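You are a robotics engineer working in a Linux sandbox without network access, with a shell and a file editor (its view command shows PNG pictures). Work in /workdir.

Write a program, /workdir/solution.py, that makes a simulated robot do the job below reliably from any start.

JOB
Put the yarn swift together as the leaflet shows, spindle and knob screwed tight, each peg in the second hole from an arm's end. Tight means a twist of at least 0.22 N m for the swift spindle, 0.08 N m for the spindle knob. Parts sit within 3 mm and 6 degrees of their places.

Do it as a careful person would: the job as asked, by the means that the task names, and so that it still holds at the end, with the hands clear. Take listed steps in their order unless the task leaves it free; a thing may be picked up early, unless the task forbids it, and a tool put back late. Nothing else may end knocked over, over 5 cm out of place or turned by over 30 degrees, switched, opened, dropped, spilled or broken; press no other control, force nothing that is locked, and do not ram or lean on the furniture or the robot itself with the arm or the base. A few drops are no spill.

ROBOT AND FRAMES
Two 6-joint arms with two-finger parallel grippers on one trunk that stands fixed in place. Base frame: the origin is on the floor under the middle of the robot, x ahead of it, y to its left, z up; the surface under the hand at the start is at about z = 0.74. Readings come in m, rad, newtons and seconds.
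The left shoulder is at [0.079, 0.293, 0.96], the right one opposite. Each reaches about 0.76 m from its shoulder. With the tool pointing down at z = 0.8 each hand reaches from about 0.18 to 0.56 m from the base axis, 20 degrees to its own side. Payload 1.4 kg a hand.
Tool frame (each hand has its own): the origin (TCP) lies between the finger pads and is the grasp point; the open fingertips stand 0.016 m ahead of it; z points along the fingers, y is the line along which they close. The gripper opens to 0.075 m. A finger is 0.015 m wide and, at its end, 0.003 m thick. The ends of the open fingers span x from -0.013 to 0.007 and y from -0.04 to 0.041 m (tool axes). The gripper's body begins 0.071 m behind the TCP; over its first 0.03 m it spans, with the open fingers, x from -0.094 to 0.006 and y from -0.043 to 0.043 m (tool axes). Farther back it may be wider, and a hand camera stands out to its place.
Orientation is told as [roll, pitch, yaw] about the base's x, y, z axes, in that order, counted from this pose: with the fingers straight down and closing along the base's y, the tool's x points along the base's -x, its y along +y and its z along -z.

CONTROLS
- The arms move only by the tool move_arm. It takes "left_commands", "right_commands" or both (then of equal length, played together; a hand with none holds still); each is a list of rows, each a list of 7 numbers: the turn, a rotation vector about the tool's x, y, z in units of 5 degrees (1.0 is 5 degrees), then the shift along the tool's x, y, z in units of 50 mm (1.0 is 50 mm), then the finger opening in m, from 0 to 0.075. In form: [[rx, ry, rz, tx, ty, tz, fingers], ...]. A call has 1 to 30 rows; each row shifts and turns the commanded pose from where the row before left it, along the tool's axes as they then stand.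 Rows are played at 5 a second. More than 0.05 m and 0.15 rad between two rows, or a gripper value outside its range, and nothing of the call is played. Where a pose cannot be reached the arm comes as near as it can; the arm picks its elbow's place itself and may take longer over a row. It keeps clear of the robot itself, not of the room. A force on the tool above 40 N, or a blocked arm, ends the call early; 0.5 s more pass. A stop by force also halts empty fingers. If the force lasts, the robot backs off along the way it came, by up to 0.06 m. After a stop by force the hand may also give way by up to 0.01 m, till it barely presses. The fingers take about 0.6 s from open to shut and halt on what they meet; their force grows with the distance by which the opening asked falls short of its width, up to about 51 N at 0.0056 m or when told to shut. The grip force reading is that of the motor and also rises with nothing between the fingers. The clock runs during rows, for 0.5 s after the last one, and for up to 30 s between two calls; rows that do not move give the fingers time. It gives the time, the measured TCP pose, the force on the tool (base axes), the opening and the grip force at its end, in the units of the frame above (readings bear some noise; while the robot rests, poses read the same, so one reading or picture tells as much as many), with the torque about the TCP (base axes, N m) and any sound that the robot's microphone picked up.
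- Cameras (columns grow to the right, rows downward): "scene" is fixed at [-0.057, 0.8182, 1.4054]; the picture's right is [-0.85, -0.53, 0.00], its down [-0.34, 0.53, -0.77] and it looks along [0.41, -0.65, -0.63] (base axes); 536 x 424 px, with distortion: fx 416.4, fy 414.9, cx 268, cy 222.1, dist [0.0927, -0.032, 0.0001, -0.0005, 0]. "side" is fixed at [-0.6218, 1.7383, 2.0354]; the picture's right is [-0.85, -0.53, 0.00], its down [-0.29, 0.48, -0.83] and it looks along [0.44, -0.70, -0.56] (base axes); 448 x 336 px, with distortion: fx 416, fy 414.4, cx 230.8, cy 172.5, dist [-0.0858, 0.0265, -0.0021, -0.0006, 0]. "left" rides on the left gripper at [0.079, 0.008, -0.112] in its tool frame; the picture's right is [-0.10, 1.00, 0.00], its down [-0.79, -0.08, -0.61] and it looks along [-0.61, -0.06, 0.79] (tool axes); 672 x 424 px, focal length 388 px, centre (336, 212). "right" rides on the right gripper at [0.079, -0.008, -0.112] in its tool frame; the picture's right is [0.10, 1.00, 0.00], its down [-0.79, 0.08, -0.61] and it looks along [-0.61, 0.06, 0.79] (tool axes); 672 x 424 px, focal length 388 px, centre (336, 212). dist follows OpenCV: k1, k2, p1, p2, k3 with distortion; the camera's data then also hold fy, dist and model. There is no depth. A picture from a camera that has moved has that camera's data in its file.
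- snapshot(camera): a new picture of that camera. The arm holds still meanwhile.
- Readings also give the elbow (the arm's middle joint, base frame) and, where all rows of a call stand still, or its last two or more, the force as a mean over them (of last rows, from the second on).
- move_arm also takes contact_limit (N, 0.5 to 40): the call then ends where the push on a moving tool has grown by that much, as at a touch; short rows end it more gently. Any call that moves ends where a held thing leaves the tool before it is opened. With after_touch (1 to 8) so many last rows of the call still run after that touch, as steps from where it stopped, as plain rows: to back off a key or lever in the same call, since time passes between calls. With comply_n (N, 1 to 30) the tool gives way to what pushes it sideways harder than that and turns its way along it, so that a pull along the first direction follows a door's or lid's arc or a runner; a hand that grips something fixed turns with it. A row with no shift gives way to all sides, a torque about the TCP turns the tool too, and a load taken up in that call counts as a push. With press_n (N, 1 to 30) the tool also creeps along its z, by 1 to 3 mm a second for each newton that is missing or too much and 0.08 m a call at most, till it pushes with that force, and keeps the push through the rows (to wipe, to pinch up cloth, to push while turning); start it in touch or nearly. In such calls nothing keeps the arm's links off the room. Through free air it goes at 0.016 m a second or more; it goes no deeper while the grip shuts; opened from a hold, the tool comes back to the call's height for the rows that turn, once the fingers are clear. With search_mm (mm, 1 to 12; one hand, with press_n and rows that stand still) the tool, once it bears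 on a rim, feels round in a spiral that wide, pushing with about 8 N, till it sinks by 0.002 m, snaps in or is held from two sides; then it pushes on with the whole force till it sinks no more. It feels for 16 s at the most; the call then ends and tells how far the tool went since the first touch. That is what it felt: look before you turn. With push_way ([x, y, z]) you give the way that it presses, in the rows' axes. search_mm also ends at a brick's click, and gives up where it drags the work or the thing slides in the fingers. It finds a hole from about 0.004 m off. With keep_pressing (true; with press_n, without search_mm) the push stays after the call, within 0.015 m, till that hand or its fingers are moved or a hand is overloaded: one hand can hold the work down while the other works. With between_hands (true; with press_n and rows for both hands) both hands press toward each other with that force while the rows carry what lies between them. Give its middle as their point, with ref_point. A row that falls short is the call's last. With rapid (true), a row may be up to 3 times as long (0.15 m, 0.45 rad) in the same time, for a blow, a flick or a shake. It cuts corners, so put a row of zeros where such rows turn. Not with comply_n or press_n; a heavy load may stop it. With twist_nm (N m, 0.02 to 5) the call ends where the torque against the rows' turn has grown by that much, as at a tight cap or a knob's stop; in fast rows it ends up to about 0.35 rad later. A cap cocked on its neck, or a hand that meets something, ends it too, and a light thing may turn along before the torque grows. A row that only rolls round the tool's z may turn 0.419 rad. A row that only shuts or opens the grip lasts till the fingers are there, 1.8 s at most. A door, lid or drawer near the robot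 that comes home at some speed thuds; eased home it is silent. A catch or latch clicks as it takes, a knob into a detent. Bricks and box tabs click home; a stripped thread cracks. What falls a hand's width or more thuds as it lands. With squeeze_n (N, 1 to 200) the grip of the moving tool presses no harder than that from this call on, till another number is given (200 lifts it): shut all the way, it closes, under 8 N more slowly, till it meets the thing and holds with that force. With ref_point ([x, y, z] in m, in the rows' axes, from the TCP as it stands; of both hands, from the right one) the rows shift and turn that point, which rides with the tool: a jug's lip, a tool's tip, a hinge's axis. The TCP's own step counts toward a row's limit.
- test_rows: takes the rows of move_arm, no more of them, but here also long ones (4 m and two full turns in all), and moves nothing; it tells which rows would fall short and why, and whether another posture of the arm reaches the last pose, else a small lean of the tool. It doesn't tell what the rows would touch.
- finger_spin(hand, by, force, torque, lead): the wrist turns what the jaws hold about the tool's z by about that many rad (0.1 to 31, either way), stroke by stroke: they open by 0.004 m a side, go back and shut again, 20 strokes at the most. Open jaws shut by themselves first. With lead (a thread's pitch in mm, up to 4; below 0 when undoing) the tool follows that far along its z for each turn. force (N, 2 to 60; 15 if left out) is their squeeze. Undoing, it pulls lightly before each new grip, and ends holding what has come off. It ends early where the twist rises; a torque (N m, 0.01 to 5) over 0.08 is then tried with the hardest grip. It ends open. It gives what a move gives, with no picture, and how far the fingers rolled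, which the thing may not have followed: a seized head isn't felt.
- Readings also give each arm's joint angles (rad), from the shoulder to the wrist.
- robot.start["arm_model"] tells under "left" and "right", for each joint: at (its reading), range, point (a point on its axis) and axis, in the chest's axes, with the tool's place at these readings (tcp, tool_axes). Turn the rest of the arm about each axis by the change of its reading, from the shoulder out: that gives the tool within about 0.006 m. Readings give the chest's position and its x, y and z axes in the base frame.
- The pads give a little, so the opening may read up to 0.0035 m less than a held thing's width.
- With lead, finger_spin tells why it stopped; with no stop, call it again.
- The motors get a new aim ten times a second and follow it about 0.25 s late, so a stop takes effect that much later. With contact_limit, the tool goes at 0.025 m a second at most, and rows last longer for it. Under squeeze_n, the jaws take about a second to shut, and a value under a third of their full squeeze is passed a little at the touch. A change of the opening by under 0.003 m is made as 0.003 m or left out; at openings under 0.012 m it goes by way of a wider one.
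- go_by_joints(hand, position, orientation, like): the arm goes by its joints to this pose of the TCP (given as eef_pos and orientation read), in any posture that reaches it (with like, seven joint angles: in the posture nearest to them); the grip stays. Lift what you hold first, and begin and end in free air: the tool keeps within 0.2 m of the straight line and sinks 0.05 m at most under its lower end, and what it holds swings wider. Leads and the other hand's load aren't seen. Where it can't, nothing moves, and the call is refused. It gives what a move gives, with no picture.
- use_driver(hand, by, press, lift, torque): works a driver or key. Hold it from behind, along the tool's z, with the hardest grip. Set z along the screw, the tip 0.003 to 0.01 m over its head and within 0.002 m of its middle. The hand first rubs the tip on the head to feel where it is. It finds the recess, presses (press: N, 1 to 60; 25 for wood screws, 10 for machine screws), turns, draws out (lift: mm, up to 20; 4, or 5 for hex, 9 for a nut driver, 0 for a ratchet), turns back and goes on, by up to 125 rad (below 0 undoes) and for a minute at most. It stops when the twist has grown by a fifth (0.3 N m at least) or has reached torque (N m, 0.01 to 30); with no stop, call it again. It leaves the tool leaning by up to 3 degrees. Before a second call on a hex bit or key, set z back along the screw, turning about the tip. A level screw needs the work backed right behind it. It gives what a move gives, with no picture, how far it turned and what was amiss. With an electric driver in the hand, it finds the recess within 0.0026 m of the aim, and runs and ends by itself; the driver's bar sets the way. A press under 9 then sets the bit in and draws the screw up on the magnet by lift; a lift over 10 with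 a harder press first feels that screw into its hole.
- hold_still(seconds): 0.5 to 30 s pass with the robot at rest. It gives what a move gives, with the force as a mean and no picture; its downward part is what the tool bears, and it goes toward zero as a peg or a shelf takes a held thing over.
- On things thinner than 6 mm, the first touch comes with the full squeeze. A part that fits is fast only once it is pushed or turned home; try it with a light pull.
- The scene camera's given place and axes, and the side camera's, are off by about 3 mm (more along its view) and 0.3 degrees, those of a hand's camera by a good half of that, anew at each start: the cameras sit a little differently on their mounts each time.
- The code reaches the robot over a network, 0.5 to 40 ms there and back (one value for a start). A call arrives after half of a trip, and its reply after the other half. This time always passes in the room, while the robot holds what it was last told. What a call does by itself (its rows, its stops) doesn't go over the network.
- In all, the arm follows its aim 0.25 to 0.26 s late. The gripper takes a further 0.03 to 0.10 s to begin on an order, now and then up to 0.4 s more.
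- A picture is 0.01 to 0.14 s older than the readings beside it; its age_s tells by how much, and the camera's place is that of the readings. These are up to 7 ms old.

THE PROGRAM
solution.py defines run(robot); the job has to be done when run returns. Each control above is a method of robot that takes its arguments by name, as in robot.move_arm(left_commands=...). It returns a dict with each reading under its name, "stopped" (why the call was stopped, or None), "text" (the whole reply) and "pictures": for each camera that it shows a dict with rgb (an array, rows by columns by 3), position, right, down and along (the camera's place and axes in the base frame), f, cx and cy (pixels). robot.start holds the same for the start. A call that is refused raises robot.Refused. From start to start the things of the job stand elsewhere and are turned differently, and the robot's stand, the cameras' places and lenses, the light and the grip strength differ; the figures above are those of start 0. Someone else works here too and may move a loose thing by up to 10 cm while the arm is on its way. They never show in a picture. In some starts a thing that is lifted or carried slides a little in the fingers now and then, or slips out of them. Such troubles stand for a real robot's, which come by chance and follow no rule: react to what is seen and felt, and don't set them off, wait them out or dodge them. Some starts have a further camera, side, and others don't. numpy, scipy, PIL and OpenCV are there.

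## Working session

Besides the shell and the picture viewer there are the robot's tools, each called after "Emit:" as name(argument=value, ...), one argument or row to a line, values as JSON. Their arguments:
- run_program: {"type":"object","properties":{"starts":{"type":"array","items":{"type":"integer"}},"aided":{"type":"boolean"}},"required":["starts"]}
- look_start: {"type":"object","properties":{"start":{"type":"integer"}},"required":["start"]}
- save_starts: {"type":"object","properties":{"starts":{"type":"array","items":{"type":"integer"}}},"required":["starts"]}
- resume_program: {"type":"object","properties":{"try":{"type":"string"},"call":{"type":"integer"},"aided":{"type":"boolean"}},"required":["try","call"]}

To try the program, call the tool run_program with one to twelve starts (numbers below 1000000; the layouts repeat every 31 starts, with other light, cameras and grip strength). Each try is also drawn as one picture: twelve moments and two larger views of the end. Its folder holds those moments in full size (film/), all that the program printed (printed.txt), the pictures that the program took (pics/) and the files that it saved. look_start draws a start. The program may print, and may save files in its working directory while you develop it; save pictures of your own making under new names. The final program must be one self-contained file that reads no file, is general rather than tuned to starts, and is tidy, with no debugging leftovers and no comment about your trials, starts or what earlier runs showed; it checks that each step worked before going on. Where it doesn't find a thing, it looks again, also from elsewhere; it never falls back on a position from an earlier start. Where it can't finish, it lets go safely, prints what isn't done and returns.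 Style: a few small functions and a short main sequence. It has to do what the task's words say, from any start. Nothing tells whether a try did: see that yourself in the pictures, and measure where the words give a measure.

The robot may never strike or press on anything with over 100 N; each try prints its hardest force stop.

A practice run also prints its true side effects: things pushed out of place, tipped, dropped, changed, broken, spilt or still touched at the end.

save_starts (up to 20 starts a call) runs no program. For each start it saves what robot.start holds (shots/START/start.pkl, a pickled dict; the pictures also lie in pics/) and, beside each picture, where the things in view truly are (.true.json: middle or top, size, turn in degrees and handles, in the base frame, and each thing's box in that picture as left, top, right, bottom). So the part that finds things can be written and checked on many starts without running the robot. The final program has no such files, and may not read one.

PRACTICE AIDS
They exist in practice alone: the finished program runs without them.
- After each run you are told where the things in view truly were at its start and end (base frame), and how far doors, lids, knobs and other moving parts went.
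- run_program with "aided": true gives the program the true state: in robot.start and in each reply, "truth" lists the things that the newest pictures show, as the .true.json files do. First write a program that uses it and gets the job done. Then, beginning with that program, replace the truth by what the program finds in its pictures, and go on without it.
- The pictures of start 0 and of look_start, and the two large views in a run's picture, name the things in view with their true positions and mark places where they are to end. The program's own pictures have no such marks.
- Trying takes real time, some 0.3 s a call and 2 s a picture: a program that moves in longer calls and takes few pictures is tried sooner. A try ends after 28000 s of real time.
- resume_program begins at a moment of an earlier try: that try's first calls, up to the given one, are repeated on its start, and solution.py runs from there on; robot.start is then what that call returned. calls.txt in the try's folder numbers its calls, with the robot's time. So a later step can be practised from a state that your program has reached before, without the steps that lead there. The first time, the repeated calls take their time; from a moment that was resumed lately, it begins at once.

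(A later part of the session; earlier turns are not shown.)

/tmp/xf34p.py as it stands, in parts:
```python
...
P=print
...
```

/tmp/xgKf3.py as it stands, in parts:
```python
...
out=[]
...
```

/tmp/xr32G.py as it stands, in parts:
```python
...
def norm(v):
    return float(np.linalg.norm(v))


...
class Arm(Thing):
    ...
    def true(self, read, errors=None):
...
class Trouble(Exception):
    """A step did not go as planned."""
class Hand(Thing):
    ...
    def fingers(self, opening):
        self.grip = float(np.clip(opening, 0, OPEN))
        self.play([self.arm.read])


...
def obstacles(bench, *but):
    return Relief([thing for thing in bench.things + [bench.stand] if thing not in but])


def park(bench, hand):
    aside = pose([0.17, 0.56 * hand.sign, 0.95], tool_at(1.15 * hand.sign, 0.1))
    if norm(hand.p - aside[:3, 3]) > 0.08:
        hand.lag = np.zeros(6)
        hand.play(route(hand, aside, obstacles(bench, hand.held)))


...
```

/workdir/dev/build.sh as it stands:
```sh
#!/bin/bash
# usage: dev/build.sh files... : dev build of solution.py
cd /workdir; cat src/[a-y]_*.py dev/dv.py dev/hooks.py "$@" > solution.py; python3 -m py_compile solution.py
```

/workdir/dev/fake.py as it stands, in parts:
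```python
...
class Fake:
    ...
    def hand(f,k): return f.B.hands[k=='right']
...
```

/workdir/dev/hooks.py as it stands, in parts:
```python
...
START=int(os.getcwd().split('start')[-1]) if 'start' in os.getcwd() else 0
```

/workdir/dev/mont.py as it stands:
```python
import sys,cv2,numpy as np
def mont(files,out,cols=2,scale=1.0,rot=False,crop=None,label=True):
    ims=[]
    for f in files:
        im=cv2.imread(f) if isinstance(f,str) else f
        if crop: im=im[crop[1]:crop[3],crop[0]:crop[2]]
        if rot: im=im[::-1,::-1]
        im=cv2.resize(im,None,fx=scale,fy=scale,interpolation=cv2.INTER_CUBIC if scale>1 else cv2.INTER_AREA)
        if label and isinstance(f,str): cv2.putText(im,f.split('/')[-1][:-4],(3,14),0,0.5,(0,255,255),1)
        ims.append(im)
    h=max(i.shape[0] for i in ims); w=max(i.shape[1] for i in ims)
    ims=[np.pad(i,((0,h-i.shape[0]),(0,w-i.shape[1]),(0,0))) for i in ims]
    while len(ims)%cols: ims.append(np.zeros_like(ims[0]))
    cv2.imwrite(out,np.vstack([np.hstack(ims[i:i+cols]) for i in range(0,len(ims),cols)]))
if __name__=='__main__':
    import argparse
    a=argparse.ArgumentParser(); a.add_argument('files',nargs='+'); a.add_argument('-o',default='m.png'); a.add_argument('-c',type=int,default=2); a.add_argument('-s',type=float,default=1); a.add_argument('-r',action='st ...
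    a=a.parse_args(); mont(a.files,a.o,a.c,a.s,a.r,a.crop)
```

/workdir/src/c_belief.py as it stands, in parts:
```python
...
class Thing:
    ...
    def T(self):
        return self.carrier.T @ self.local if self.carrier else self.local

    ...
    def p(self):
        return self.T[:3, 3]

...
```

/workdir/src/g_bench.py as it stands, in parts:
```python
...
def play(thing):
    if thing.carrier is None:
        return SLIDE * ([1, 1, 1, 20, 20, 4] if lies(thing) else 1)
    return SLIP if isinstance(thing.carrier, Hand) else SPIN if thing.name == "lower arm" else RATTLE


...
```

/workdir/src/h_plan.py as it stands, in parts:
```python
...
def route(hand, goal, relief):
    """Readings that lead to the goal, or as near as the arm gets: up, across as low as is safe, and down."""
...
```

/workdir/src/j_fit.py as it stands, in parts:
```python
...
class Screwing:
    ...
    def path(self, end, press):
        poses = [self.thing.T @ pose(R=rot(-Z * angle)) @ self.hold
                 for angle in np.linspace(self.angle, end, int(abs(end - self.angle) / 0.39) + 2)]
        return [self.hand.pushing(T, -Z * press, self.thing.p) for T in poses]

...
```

View /workdir/runs/052_start1209/film.png

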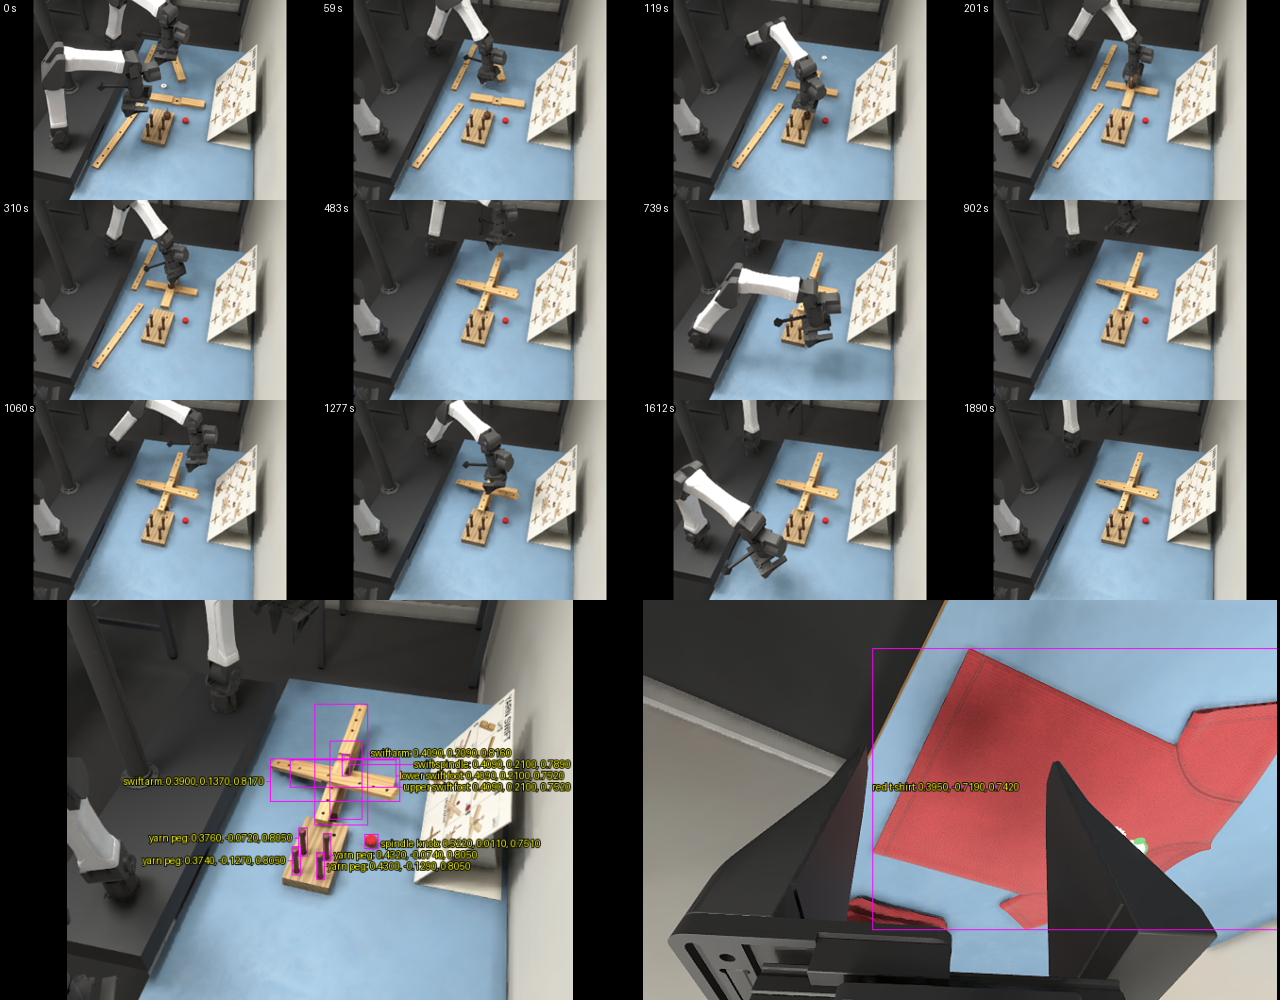

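View /workdir/runs/052_start1206/film.png

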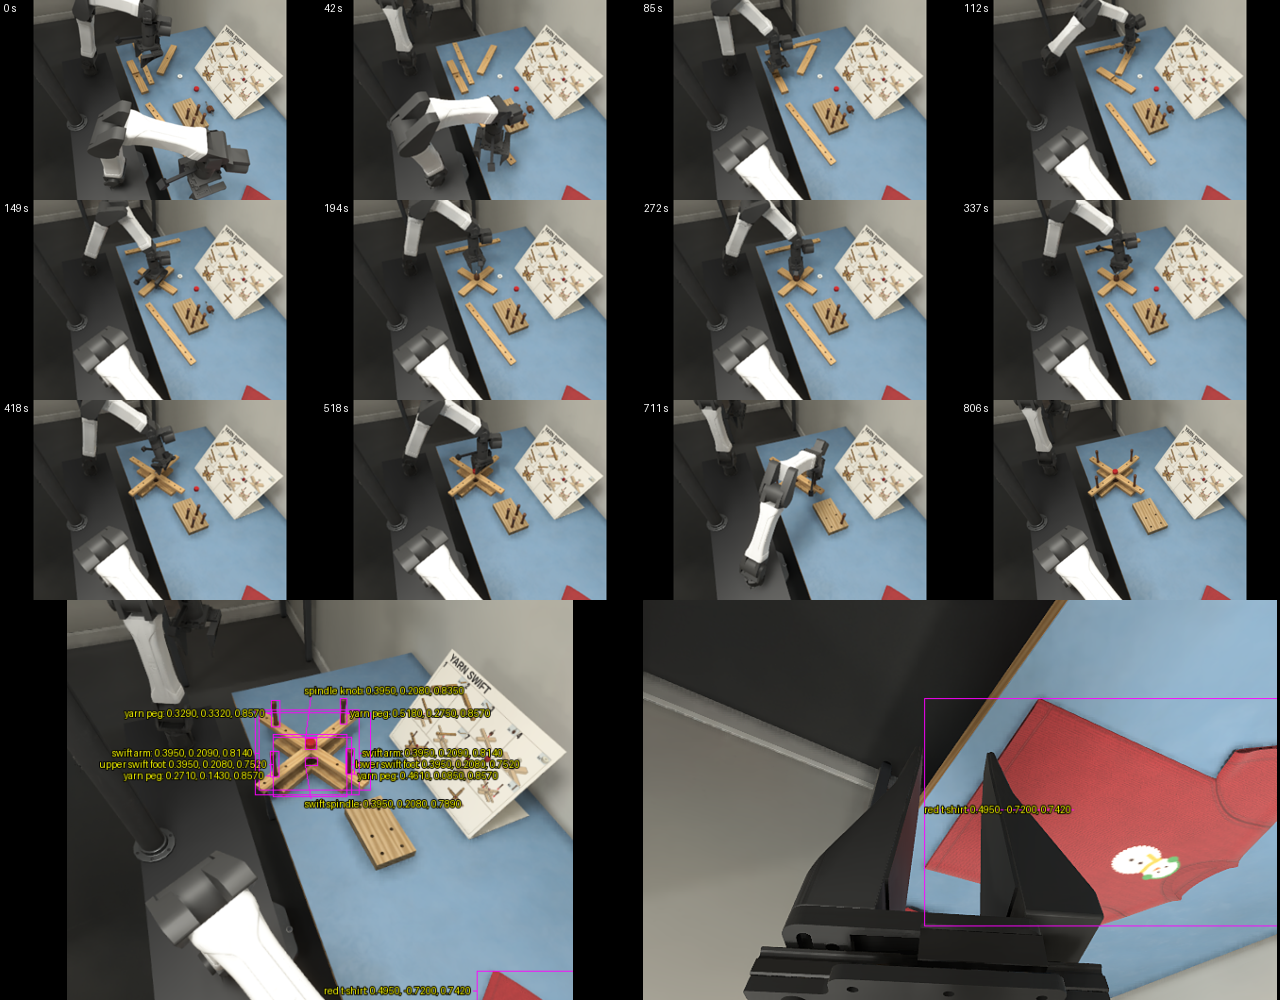

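```bash
cd /workdir; ls runs/052_start1209 | head; ls runs/052_start1209/pics | wc -l; grep -n "left the tool" runs/052_start1209/calls.txt | cut -c1-200; cat dev/pm.py; cat dev/x.sh
```

```text
calls.txt
film
film.png
pics
printed.txt
solution.py
582
import sys,glob,os
from PIL import Image, ImageDraw
# usage: pm.py RUN_startS first last [step] [scale] [cols]
run,a,b=sys.argv[1],int(sys.argv[2]),int(sys.argv[3])
step=int(sys.argv[4]) if len(sys.argv)>4 else 1
sc=float(sys.argv[5]) if len(sys.argv)>5 else .45
cols=int(sys.argv[6]) if len(sys.argv)>6 else 5
fs=sorted(glob.glob('/workdir/runs/%s/pics/*.png'%run),key=lambda f:int(os.path.basename(f).split('_')[0]))
fs=[f for f in fs if a<=int(os.path.basename(f).split('_')[0])<=b][::step]
w,h=int(672*sc),int(424*sc)
M=Image.new('RGB',(w*cols,h*((len(fs)+cols-1)//cols)))
for i,f in enumerate(fs):
    im=Image.open(f).convert('RGB').resize((w,h),Image.LANCZOS)
    ImageDraw.Draw(im).text((3,3),os.path.basename(f)[:-4],fill=(255,255,0))
    M.paste(im,(w*(i%cols),h*(i//cols)))
M.save('/workdir/m.png'); print(len(fs))
#!/bin/bash
# usage: dev/x.sh <<'E' ... E : runs a snippet after all sources + helpers
cd /workdir; f=$(mktemp /tmp/xXXXX.py); cat src/[a-y]_*.py dev/dv.py - > $f; OMP_NUM_THREADS=1 OPENBLAS_NUM_THREADS=1 python3 $f "$@"
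```

```bash
cd /workdir; cat dev/hooks.py | head -90; grep -n "^def \|^class " dev/dv.py; sed -n '275,300p' runs/052_start1209/calls.txt | cut -c1-140
```

```text
# development hooks: logging, checkpoints
LOG=open('log.txt','w')
exec(open('/workdir/dev/lay.py').read())
def P(*a): print(*a,file=LOG); LOG.flush()
TMAX=1300 if 'fake' not in os.getcwd() else 1e9
class Rob:
    _is_robot=True
    def __init__(s,r,n=0): s.r=r; s.start=r.start; s.n=n; s.Refused=r.Refused; s.truth=r.start.get('truth'); s.npic=0; s.t=r.start.get('time_s',0)
    def __getattr__(s,name):
        f=getattr(s.r,name)
        def g(**kw):
            try: o=f(**kw)
            except s.Refused as e:
                P('   REFUSED',name,e); raise
            if name!='test_rows': s.n+=1
            s.truth=o.get('truth',s.truth); s.t=o.get('time_s',s.t)
            if s.t>TMAX: raise RuntimeError('dev abort')
            if name=='snapshot': s.last_pic=o['pictures'][kw['camera']]; s.npic+=1; return o
            side=kw.get('hand') or ('left' if 'left_commands' in kw or 'right_commands' not in kw else 'right')
            opt={k:(round(v,3) if isinstance(v,float) else v) for k,v in kw.items() if 'commands' not in k and k!='hand'}
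            extra=[l for l in o['text'].split('\n') if not l.startswith(('time_s','left_e','right_e','left_o','right_o','left_c','right_c','left_f','right_f','left_g','right_g','left_j','right_j','chest','left joints','right joints','truth'))]
            if side+'_eef_pos' in o:
                P('   #%d %.1fs'%(s.n,s.t),side[0],name if name!='move_arm' else '%dr'%len(kw[side+'_commands']),opt or '',o[side+'_eef_pos'],'F',o[side+'_contact_force'],'M',o[side+'_ft_torque'],'g %.4f %.0f'%(o[side+'_opening'],o[side+'_gripper_force']),' | '.join(extra)[:400])
            else: P('   ',name,o['text'][:400])
            return o
        return g
LOOKS=[]
_sight=Bench.sight
def sight(self,view,thing,others):
    T0=inv(view.camera.T)@thing.T; r=_sight(self,view,thing,others)
    d=gap(view.camera.T@T0,thing.T)
    self.note=getattr(self,'note',[])+['%s%s'%(thing.name.replace('lower ','L').replace('upper ','U'),('(%.0f,%.0f,%.0f|%.1f)'%(*d[:3]*1000,np.degrees(norm(d[3:]))) if norm(d[:3])>.001 or norm(d[3:])>.01 else '') if r else {False:'!',None:'.'}[r])]
    return r
Bench.sight=sight
_look=Bench.look
def look(self,hand,*a,**k):
    self.note=[]; self.view=None; state=dumps(self); r=_look(self,hand,*a,**k)
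    P(' look %d'%len(LOOKS),hand.name,' '.join(self.note))
    pic=self.robot.last_pic; cam=getattr(hand,'camera',hand)
    LOOKS.append(dict(state=state,n=self.robot.n,pic=dict(pic,rgb=None,png=cv2.imencode('.png',np.asarray(pic['rgb'],np.uint8))[1]),cam=cam.T,things=[(t.name,t.T) for t in self.things],hands=[(h.T,h.opening) for h in self.hands],truth=self.robot.truth,side=hand.name))
    with open('looks.pkl','ab') as f: pickle.dump(LOOKS[-1],f); LOOKS[-1]=None
    return r
Bench.look=look
_find=Bench.find
def find(self,view,thing):
    _find(self,view,thing)
    if thing not in self.lost: P('   found',thing.name,thing.p.round(3).tolist(),'lying' if lies(thing) else '')
Bench.find=find
def checkpoint(B,name,**extra):
    P('== checkpoint',name,'call',B.robot.n,'t %.0f'%B.robot.t)
    open('cp_%s.pkl'%name,'wb').write(dumps((B,B.robot.n,extra)))
def restore(robot,path):
    r=Rob(robot); B,r.n,extra=loads(open(path,'rb').read(),r); return B
def versus(B,*names):
    for u in truth_things(B.robot.truth or []):
        c=[t for t in B.things if t.name==u.name or 'arm' in t.name and 'arm' in u.name]
        if c and (not names or u.name in names):
            t=min(c,key=lambda t:norm(t.p-u.p)); P('    truth',u.name,u.p.round(3).tolist(),'y%.0f est y%.0f'%(np.degrees(heading(u.T[:3,0])),np.degrees(heading(t.T[:3,0]))),'est-true',((t.p-u.p)*1000).round(1))
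def NOTE(B,tag,t,T,mouth=0):
    d=gap(T@pose(Z*mouth),t.T@pose(Z*mouth)); tr=[u for u in truth_things(B.robot.truth or []) if u.name==t.name or 'arm' in t.name and 'arm' in u.name]
    u=min(tr,key=lambda u:norm(u.p-t.p)) if tr else None
    P('>>',t.name,tag,'off',(d[:3]*1000).round(1),'tilt',np.degrees(swing(T[:3,2],t.T[:3,2]))[:2].round(1),'yaw %.1f'%wrap(np.degrees(d[5]),180) if t.shape.radius>.12 else '', 'true %s y%.0f est-true %s'%(u.p.round(3).tolist(),np.degrees(heading(u.T[:3,0])),((t.p-u.p)*1000).round(1)) if u else '')
START=int(os.getcwd().split('start')[-1]) if 'start' in os.getcwd() else 0
7:def shape_of(n):
9:def truth_things(truth):
19:def draw(view,things,scale=2,gamma=1.0,spacing=4.0,only=None):
32:def Tof(read,side):
34:def fmt(d): return '%s mm %s deg'%((np.asarray(d[:3])*1000).round(1),np.degrees(d[3:]).round(1))
35:class _P(pickle.Pickler):
42:def dumps(o):
44:def loads(b,robot=None):
46:def load_looks(run):
51:def scene_of(l):
54:def get_looks(run,idx):
60:def overlay(l,sc,label='',crop=None,raw=False):
66:class _R:
68:def replay(l,verbose=True):
275 364.0 s move_arm
276 364.8 s move_arm
277 366.0 s move_arm
278 367.4 s move_arm
279 367.4 s snapshot
280 372.6 s move_arm
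281 373.3 s go_by_joints
282 374.6 s move_arm
283 376.1 s move_arm
284 376.2 s snapshot
285 385.3 s move_arm
286 385.4 s snapshot
287 392.6 s move_arm
288 392.7 s snapshot
289 401.2 s move_arm
290 401.2 s snapshot
291 406.1 s move_arm
292 406.1 s snapshot
293 414.4 s move_arm
294 414.4 s snapshot
295 426.2 s move_arm
296 426.3 s snapshot
297 433.8 s move_arm
298 433.8 s snapshot
299 440.8 s move_arm
300 445.5 s move_arm
```

```bash
cd /workdir; cat src/e_vision.py
```

```text
# ---------------------------------------------------------------- pictures

BLUE, WOOD, BROWN, RED, WHITE = range(5)
STEP = 0.004
PLAN = np.dstack(np.meshgrid(np.arange(0.1, 0.86, STEP), np.arange(-0.5, 0.86, STEP), indexing="ij"))


def sample(image, pixels):
    pixels = np.asarray(pixels, np.float32)
    flat = pixels.reshape(-1, 2)
    flat = np.resize(flat, (len(flat) // 1000 + 1, 1000, 2))
    values = cv2.remap(image, flat, None, cv2.INTER_LINEAR, borderMode=cv2.BORDER_REPLICATE)
    return values.reshape((-1,) + image.shape[2:])[:pixels[..., 0].size].reshape(pixels.shape[:-1] + image.shape[2:])


def warmth(rgb):
    """Above zero for wood, below it for the blue table."""
    return (rgb[..., 0] - rgb[..., 2]) / (rgb[..., 0] + rgb[..., 2] + 12)


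def ramp(values, low, high):
    return np.clip((values - low) / (high - low), 0, 1).astype(np.float32)


def stated_pose(picture):
    axes = np.column_stack([picture[k] for k in ("right", "down", "along")])
    return pose(picture["position"], Rotation.from_matrix(axes).as_matrix())


class View:
    """A picture, freed of distortion, with its camera (x right, y down, z along)."""

    def __init__(self, picture, camera):
        self.camera = camera
        self.f = np.array([picture["f"], picture.get("fy", picture["f"])])
        self.centre = np.array([picture["cx"], picture["cy"]]) - 0.5
        rgb = np.asarray(picture["rgb"], np.float32)
        if "dist" in picture:
            K = np.array([[self.f[0], 0, self.centre[0]], [0, self.f[1], self.centre[1]], [0, 0, 1]])
            rgb = cv2.undistort(rgb, K, np.asarray(picture["dist"], float))
        self.rgb = cv2.GaussianBlur(rgb, (0, 0), 0.7)
        self.soft = cv2.GaussianBlur(rgb, (0, 0), 1.6)
        self.size = np.array(rgb.shape[1::-1])

    def project(self, points):
        local = apply(inv(self.camera.T), points)
        return local[..., :2] / np.maximum(local[..., 2:], 1e-3) * self.f + self.centre

    def shows(self, pixels, rim=4):
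        return ((pixels > rim) & (pixels < self.size - 1 - rim)).all(-1)

    def colours(self):
        """How much each pixel looks like table, light wood, dark wood, red and white, judged against the table's blue."""
        logs, blue = np.log(self.rgb + 4), warmth(self.rgb) < -0.08
        r, g, b = np.moveaxis(logs - (np.median(logs[blue], 0) if blue.any() else 5), 2, 0)
        warm, red = ramp(r - b, 0.4, 0.6), ramp(r - g, 0.7, 0.95)
        table = ramp(r - b, 0.18, 0.08) * ramp(g, -0.9, -0.6)
        light, dark = warm * (1 - red) * ramp(g, -0.6, -0.3), warm * (1 - red) * ramp(g, -0.15, -0.4)
        white = ramp(r - b, 0.08, 0.16) * (1 - warm) * ramp(r, 0.1, 0.25)
        return np.dstack([table, light, dark, red, white])

    def from_above(self, image, z):
        """The image laid on the level plane at that height, cell by cell."""
        pixels = self.project(np.dstack([PLAN, np.full(PLAN.shape[:2], z)]))
        return sample(image, pixels) * self.shows(pixels)

    def hidden(self, points, thing, margin):
        """Which of the points lie behind the thing, grown by a margin."""
        back = inv(thing.T)
        eye = apply(back, self.camera.p)
        rays = apply(back, points) - eye
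        behind = np.zeros(len(points), bool)
        near = np.flatnonzero(np.linalg.norm(np.cross(unit(rays), eye), axis=1) < thing.shape.radius + 0.003)
        for planes, _ in thing.shape.hulls if len(near) else []:
            rate = rays[near] @ planes[:, :3].T
            cut = (margin - planes[:, :3] @ eye - planes[:, 3]) / np.where(np.abs(rate) < 1e-12, 1e-12, rate)
            enter, leave = np.where(rate < 0, cut, 0).max(1), np.where(rate >= 0, cut, 1).min(1)
            behind[near] |= (enter > 0) & (enter < np.minimum(leave, 1 - (8 * margin + 0.001 if margin > 0 else 0)))
        return behind

    def edges(self, thing, others, spacing=4.0):
        """The edges of the thing that this picture should show: their rows, outward normals, and which are outline."""
        rows, T = thing.shape.edges, thing.T
        sight = unit(apply(inv(T), self.camera.p) - rows[:, :3])
        facing = np.c_[(sight * rows[:, 6:9]).sum(1), (sight * rows[:, 9:12]).sum(1)]
        hole = rows[:, 12] == HOLE
        outline = ((facing[:, 0] > 0) != (facing[:, 1] > 0)) & ~hole
        keep = outline | ((rows[:, 12] == SHARP) & (facing.min(1) > 0.1)) | (hole & (facing[:, 0] > 0.3))
        rows, outline, hole, sight = rows[keep], outline[keep], hole[keep], sight[keep]
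        corner = rows[:, 6:9] + rows[:, 9:12]
        rim = unit(np.cross(sight, rows[:, 3:6]))
        rim = np.where(outline[:, None], rim * np.sign((rim * corner).sum(1, keepdims=True)), unit(corner))
        corners = apply(T, rows[:, :3])
        rows[:, :3] += rows[:, 14:15] * (rim - corner)
        points = apply(T, rows[:, :3])
        pixels = self.project(points)
        along = self.project(points + rows[:, 3:6] @ T[:3, :3].T * rows[:, 13:14]) - pixels
        normals = unit(along) @ [[0, 1], [-1, 0]]
        outward = np.where(hole[:, None], rows[:, 9:12], corner) @ T[:3, :3].T
        normals *= np.where(((self.project(points + outward * 1e-3) - pixels) * normals).sum(1) < 0, -1, 1)[:, None]
        shown = self.shows(pixels)
        run = np.cumsum(np.linalg.norm(along, axis=1) * shown * np.where(hole, 2, 1)) // spacing
        keep = np.flatnonzero(shown & (np.diff(run, prepend=-1) > 0))
        for other in [thing] + others:
            if len(keep):
                keep = keep[~self.hidden(corners[keep], other, -0.0003 if other is thing else other.shape.margin)]
        return rows[keep], normals[keep], outline[keep]

    def probe(self, pixels, normals, outline, holes, reach):
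        """How far along its normal each model edge is from the likeliest edge in the picture, and how strong that is."""
        steps = np.arange(-reach - 3, reach + 4)
        line = pixels[:, None] + normals[:, None] * steps[:, None]
        side = (normals @ [[0, 1], [-1, 0]])[:, None] * np.where(holes, 0.5, 1.3)[:, None, None]
        rgb = sum(sample(self.rgb, line + side * k) for k in (-1, 0, 1)) / 3
        slope = (rgb[:, 4:-2] - rgb[:, 2:-4]) / 2
        to_table = np.clip((warmth(rgb[:, :-6]) - warmth(rgb[:, 6:])) / 0.2, 0, 1)
        strength = np.sqrt((slope ** 2).mean(2))
        bluer = np.maximum(slope[..., 2] - slope[..., 0], 0)
        strength = np.where(outline[:, None], 0.5 * strength + to_table * bluer, strength)
        strength = np.where(holes[:, None], np.maximum(slope[..., :2].mean(2), 0), strength)
        middle = strength[:, 1:-1]
        peaks = np.where((middle >= strength[:, :-2]) & (middle > strength[:, 2:]), middle, 0)
        best = (np.minimum(peaks, 40) * np.exp(-1.2 * (steps[4:-4] / reach) ** 2)).argmax(1)
        i = np.arange(len(best))
        low, top, high = strength[i, best], strength[i, best + 1], strength[i, best + 2]
        offset = steps[4:-4][best] + np.clip(0.5 * (high - low) / np.maximum(2 * top - low - high, 1e-6), -0.5, 0.5)
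        return offset, np.clip((peaks[i, best] * np.sqrt(100 / np.clip(rgb.mean((1, 2)), 30, 100)) - 2) / 8, 0, 1)

    def flow(self, thing, rows):
        """The pixels of these edge points, and how they move as the thing shifts and turns."""
        points = apply(thing.T, rows[:, :3])
        pixels = self.project(points)
        shift = np.stack([(self.project(points + axis * 1e-5) - pixels) / 1e-5 for axis in np.eye(3)], 2)
        return pixels, np.concatenate([shift, np.cross((points - thing.p)[:, None], shift)], 2)

    def search(self, thing, edges, doubt):
        """The step, within the doubt, that lays the thing's edges best on those of the picture."""
        rows, normals, outline = edges
        pixels, flow = self.flow(thing, rows)
        root = np.linalg.cholesky(doubt + 1e-12 * np.eye(6))
        J = np.einsum("pi,pik->pk", normals, flow) @ root
        worth = np.sqrt(np.einsum("pi,ij,pj->p", J, np.linalg.inv(J.T @ J + 50 * np.eye(6)), J))
        picked = np.searchsorted(np.cumsum(worth) / worth.sum(), (np.arange(120) + 0.5) / 120)
        pixels, flow, normals, outline, holes = (part[picked] for part in (pixels, flow, normals, outline, rows[:, 12] == HOLE))
        _, sizes, ways = np.linalg.svd((flow @ root).reshape(-1, 6) / np.sqrt(len(picked)), full_matrices=False)
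        counts = np.round(np.minimum(3 * sizes[:4] / 2.5, [14, 12, 5, 2])).astype(int)
        if counts[0] < 2:
            return np.zeros(6)
        grid = np.array(list(itertools.product(*[np.linspace(-3, 3, 2 * n + 1) if n > 1 else [0] for n in counts])))
        grid = grid[np.linalg.norm(grid, axis=1) < 3.3]
        steps = grid @ ways[:4] @ root.T
        places = pixels + np.einsum("pik,sk->spi", flow, steps)
        inside, outside = sample(self.soft, places - 2.5 * normals), sample(self.soft, places + 2.5 * normals)
        contrast = np.where(holes, (outside - inside).mean(2), np.abs(inside - outside).mean(2))
        score = 0.6 * np.clip(contrast / 40, 0, 1) + outline * np.clip((warmth(inside) - warmth(outside)) / 0.25, 0, 1)
        return steps[(score.mean(1) - 0.01 * (grid ** 2).sum(1)).argmax()]

    def fit(self, thing, others, doubt):
        """Where this picture shows the thing, starting from where it is believed to be."""
        trial = Thing(thing.name, thing.shape, thing.T)
        edges = self.edges(trial, others)
        if len(edges[0]) < 12:
            return None
        total = self.search(trial, edges, doubt)
        range_error = np.r_[thing.p - self.camera.p, 0, 0, 0] * 0.0007 / thing.shape.radius
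        model_error = MODEL_ERROR + np.outer(range_error, range_error)
        for reach in (8, 6, 4, 3, 3):
            trial.local = moved(thing.T, total[:3], total[3:])
            rows, normals, outline = self.edges(trial, others)
            if len(rows) < 12:
                return None
            pixels, flow = self.flow(trial, rows)
            coarse = np.hypot(1, rows[:, 15:] * self.f[0] / norm(trial.p - self.camera.p) / 1.2)
            J = np.einsum("pi,pik->pk", normals / coarse, flow)
            offset, weight = self.probe(pixels, normals * coarse, outline, rows[:, 12] == HOLE, reach)
            step = np.zeros(6)
            for scale in np.array([0.6, 0.4, 0.25, 0.2]) * reach:
                w = weight / (1 + ((offset - J @ step) / scale) ** 2) ** 2 / 1.5 ** 2
                information = J.T @ (J * w[:, None])
                cap = np.linalg.inv(np.eye(6) + information @ model_error)
                pull = cap @ (J.T @ (w * offset) + information @ total)
                information = cap @ information
                step = doubt @ np.linalg.solve(np.eye(6) + information @ doubt, pull) - total
            total = total + step
        met = (np.abs(offset - J @ step) < 1.5) & (weight > 0.25)
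        known = 4 * np.linalg.inv(doubt + LEEWAY)
        weakest = eigh(J[met].T @ J[met] + known, J.T @ J + known, eigvals_only=True)[0]
        share = np.average(met, weights=1 + 2 * (outline | (rows[:, 12] == HOLE)))
        return Sighting(moved(thing.T, total[:3], total[3:]), information, share, weakest, len(met))


def tenon_shown(view, peg):
    """How much of a peg's tenon shows beyond its foot, in mm; and how much would in free air."""
    foot = apply(peg.T, -0.035 * Z)
    sight = unit(foot - view.camera.p)
    across, cos = unit(np.cross(sight, peg.T[:3, 2])), abs(sight @ peg.T[:3, 2])
    line, ends = foot + np.outer(np.arange(-24, 100) / 4000, np.cross(sight, across)), []
    for span in ((-6.5, -5), (-1.5, 1.5), (5, 6.5)):
        strip = line[:, None] + np.outer(np.linspace(*span, 7) / 1000, across)
        light = np.log(sample(view.rgb, view.project(strip))[..., 1].mean(1) + 10)
        rise = light[6:] - light[:-6]
        first = np.argmax(rise > 0.6 * rise.max())
        ends.append((first + rise[first:first + 8].argmax()) / 4)
    return ends[1] - min(ends[0], ends[2]) - 2.5 * cos, 14 * np.sqrt(1 - cos ** 2) - 4.05 * cos


class Sighting(NamedTuple):
    """A fitted pose, with the share of the edges that were met: in all, and in the least supported direction."""
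    T: np.ndarray
    information: np.ndarray
    met: float
    weakest: float
    count: int

    @property
    def quality(self):
        return self.met + 0.5 * min(self.weakest, 0.6) - 0.3


MODEL_ERROR = np.diag(np.square([0.00015] * 3 + [0.001] * 3))
LEEWAY = np.diag(np.square([0.0015] * 3 + [0.008] * 3))
```

```bash
cd /workdir; python3 - <<'E'
import glob,re,os
for d in sorted(glob.glob('runs/04[0-9]_start*')+glob.glob('runs/05[0-9]_start*')):
    f=d+'/log.txt'
    if not os.path.exists(f): continue
    L=open(f).read().split('\n'); plan=None;out=[]
    for i,l in enumerate(L):
        if l.startswith('PLAN'): plan=l
        if l.startswith('TROUBLE') and 'left the tool' in l:
            fo=[x.strip() for x in L[i:i+150] if x.strip().startswith('found')][:1]
            out.append((l.split()[1],' '.join(plan.split()[1:4]),fo))
    if out:
        pr=open(d+'/printed.txt').read() if os.path.exists(d+'/printed.txt') else ''
        print(d[5:],'OK ' if 'is together' in pr else 'BAD',out)
E
```

```text
041_start376 OK  [('lay_foot', 'lower foot 0.6', ['found lower foot [0.516, 0.173, 0.752]']), ('lay_foot', 'lower foot 1.1', ['found lower foot [0.51, 0.175, 0.752]'])]
041_start386 OK  [('mount', 'upper foot 1.8', ['found upper foot [0.413, 0.405, 0.752]'])]
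041_start397 OK  [('lay_foot', 'relay lower arm', ['found lower arm [0.282, 0.33, 0.749]']), ('mount', 'upper foot 1.8', ['found upper foot [0.508, 0.37, 0.752]'])]
042_start396 OK  [('mount', 'lower arm 1.1', ['found lower arm [0.432, 0.493, 0.748]'])]
042_start403 BAD [('mount', 'upper arm 2.8', [])]
042_start408 OK  [('mount', 'upper foot 1.6', ['found upper foot [0.426, 0.422, 0.752]'])]
042_start415 OK  [('mount', 'upper arm 1.8', ['found upper arm [0.306, -0.151, 0.748]'])]
049_start1100 OK  [('mount', 'upper arm 1.6', ['found upper arm [0.327, 0.05, 0.748]'])]
049_start1102 OK  [('mount', 'lower arm 1.5', ['found lower arm [0.221, 0.49, 0.748]'])]
049_start1103 BAD [('mount', 'upper foot 1.8', ['found upper foot [0.415, 0.398, 0.752]'])]
050_start1112 OK  [('mount', 'upper arm 1.6', ['found upper arm [0.368, -0.077, 0.746]'])]
050_start1123 OK  [('mount', 'lower arm 2.1', ['found lower arm [0.233, 0.338, 0.748]'])]
```

```bash
cd /workdir; cat > dev/drop.py <<'E'
# development only: let an arm fall near the half-built swift, and end after the arms are on
_travel=travel; DROPPED=[]; MISSES=[]
class Enough(Exception): pass
def travel(bench,hand,T):
    name='lower arm' if START%3==0 else 'upper arm'
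    sp=bench.parts['spindle']
    if hand.held and hand.held.name==name and not DROPPED and bench.parts['ring'].carrier is sp and norm((T@hand.held.local)[:2,3]-sp.p[:2])<0.05:
        DROPPED.append(1)
        park(bench, bench.hands[hand is bench.hands[0]]); hand.lag=np.zeros(6)
        path=list(route(hand,T,obstacles(bench,hand.held)))
        d=[0.04,0.07,0.10,0.14][START%4]
        far=[norm((hand.arm.true(R)@hand.local@hand.held.local)[:2,3]-sp.p[:2]) for R in path]
        k=next((i for i,f in enumerate(far) if f<d),len(path)-1)
        hand.play(path[:k+1])
        P('>> DROP',name,k,len(path),hand.held.p.round(3),'spindle',sp.p.round(3))
        held=hand.held; hand.held=None; hand.fingers(0.07); hand.fingers(0.07); hand.fingers(0); hand.held=held
        raise Trouble('dev drop')
    return _travel(bench,hand,T)
_steps=steps
def steps(bench): return _steps(bench)[:7]
_locate=locate
def locate(bench,thing):
    try: return _locate(bench,thing)
    except Trouble:
        if DROPPED: raise Enough()
        raise
_run=run
def run(robot):
    try: _run(robot)
    except Enough: print('dev: not found')
E
dev/build.sh dev/drop.py; sed -n '/^def route/,/^def /p' src/h_plan.py | head -60; sed -n 44,90p dev/dv.py
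```

```text
def route(hand, goal, relief):
    """Readings that lead to the goal, or as near as the arm gets: up, across as low as is safe, and down."""
    points = hand.shape.skin
    if hand.held:
        points = np.vstack([points, apply(hand.held.local, hand.held.shape.skin)])
    ends = (hand.arm.read, within_reach(hand, hand.reading(goal)))
    errors = (inv(hand.arm.read) @ hand.T, inv(hand.reading(goal)) @ goal)
    lowest = [apply(T, points)[:, 2].min() for T in (hand.T, goal)]
    best, bows = (np.inf, None), np.outer((0, -0.3, 0.3), (0, 1, -1.2, 0.2, 0, 0))
    for _ in range(12):
        for height, bow in itertools.product((0.765, 0.79, 0.82, 0.85, 0.88, 0.91, 0.94), bows):
            tops = [within_reach(hand, raised(T, max(height - low, 0))) for T, low in zip(ends, lowest)]
            if across := crossing(hand, tops, bow):
                path = line(ends[0], tops[0], 0.03)[:-1] + across + line(tops[1], ends[1], 0.025)
                dense = np.array([between(A, B, k) @ between(*errors, i / len(across))
                                  for i, (A, B) in enumerate(zip(across, across[1:])) for k in (0.33, 0.67, 1)])
                on_way = np.minimum(*[np.linalg.norm(dense[:, :3, 3] - T[:3, 3], axis=1) for T in (hand.T, goal)]) > 0.03
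                crowding = relief.crowding(dense, points)
                if crowding.max() < LAST_RESORT:
                    best = min(best, (8 * (crowding * on_way).max() + 0.05 * len(path), path), key=lambda option: option[0])
        if best[1]:
            return best[1]
        bows = bows * [0, 1, 1, 1, 0, 0] * 0.8 + RANDOM.normal(0, [0.2, 0.1, 0.1, 0.1, 0, 0.6], bows.shape)
    raise Trouble(f"the {hand.name} hand finds no clear way")
def loads(b,robot=None):
    u=pickle.Unpickler(io.BytesIO(b)); u.persistent_load=lambda k: robot if k=='robot' else gripper(k[1]) if isinstance(k,tuple) else globals()[k]; return u.load()
def load_looks(run):
    L=[];f=open(sorted(glob.glob('/workdir/runs/%s*'%run))[0]+'/looks.pkl','rb')
    while True:
        try: L.append(pickle.load(f))
        except EOFError: return L
def scene_of(l):
    v=View(dict(l['pic'],rgb=cv2.imdecode(l['pic']['png'],1)),Thing('c',local=l['cam']))
    return v,[Thing(n,shape_of(n),T) for n,T in l['things'] if shape_of(n)]+[Thing('h',gripper(round(o*500)*2),T) for T,o in l['hands']]
def get_looks(run,idx):
    f=open(sorted(glob.glob('/workdir/runs/%s'%run)+glob.glob('/workdir/runs/%s_*'%run))[0]+'/looks.pkl','rb'); out={}
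    for i in range(max(idx)+1):
        l=pickle.load(f)
        if i in idx: out[i]=l
    return [out[i] for i in idx]
def overlay(l,sc,label='',crop=None,raw=False):
    v,th=scene_of(l)
    if raw: v.rgb=cv2.imdecode(l['pic']['png'],1); th=[]
    im=draw(v,th,sc,float(os.environ.get('GAMMA',0.85)))[::-1,::-1]
    if crop: a,b,c,d=[int(int(x)*sc) for x in crop]; im=im[b:d,a:c]
    im=np.ascontiguousarray(im); cv2.putText(im,label,(3,16),0,0.55,(0,255,255),1); return im
class _R:
    _is_robot=True
def replay(l,verbose=True):
    """re-run Bench.look on a recorded state"""
    B=loads(l['state'],_R()); h=B.hands[l['side']=='right']
    h.picture=lambda: View(dict(l['pic'],rgb=cv2.imdecode(l['pic']['png'],1)),h.camera)
    return B,h
```

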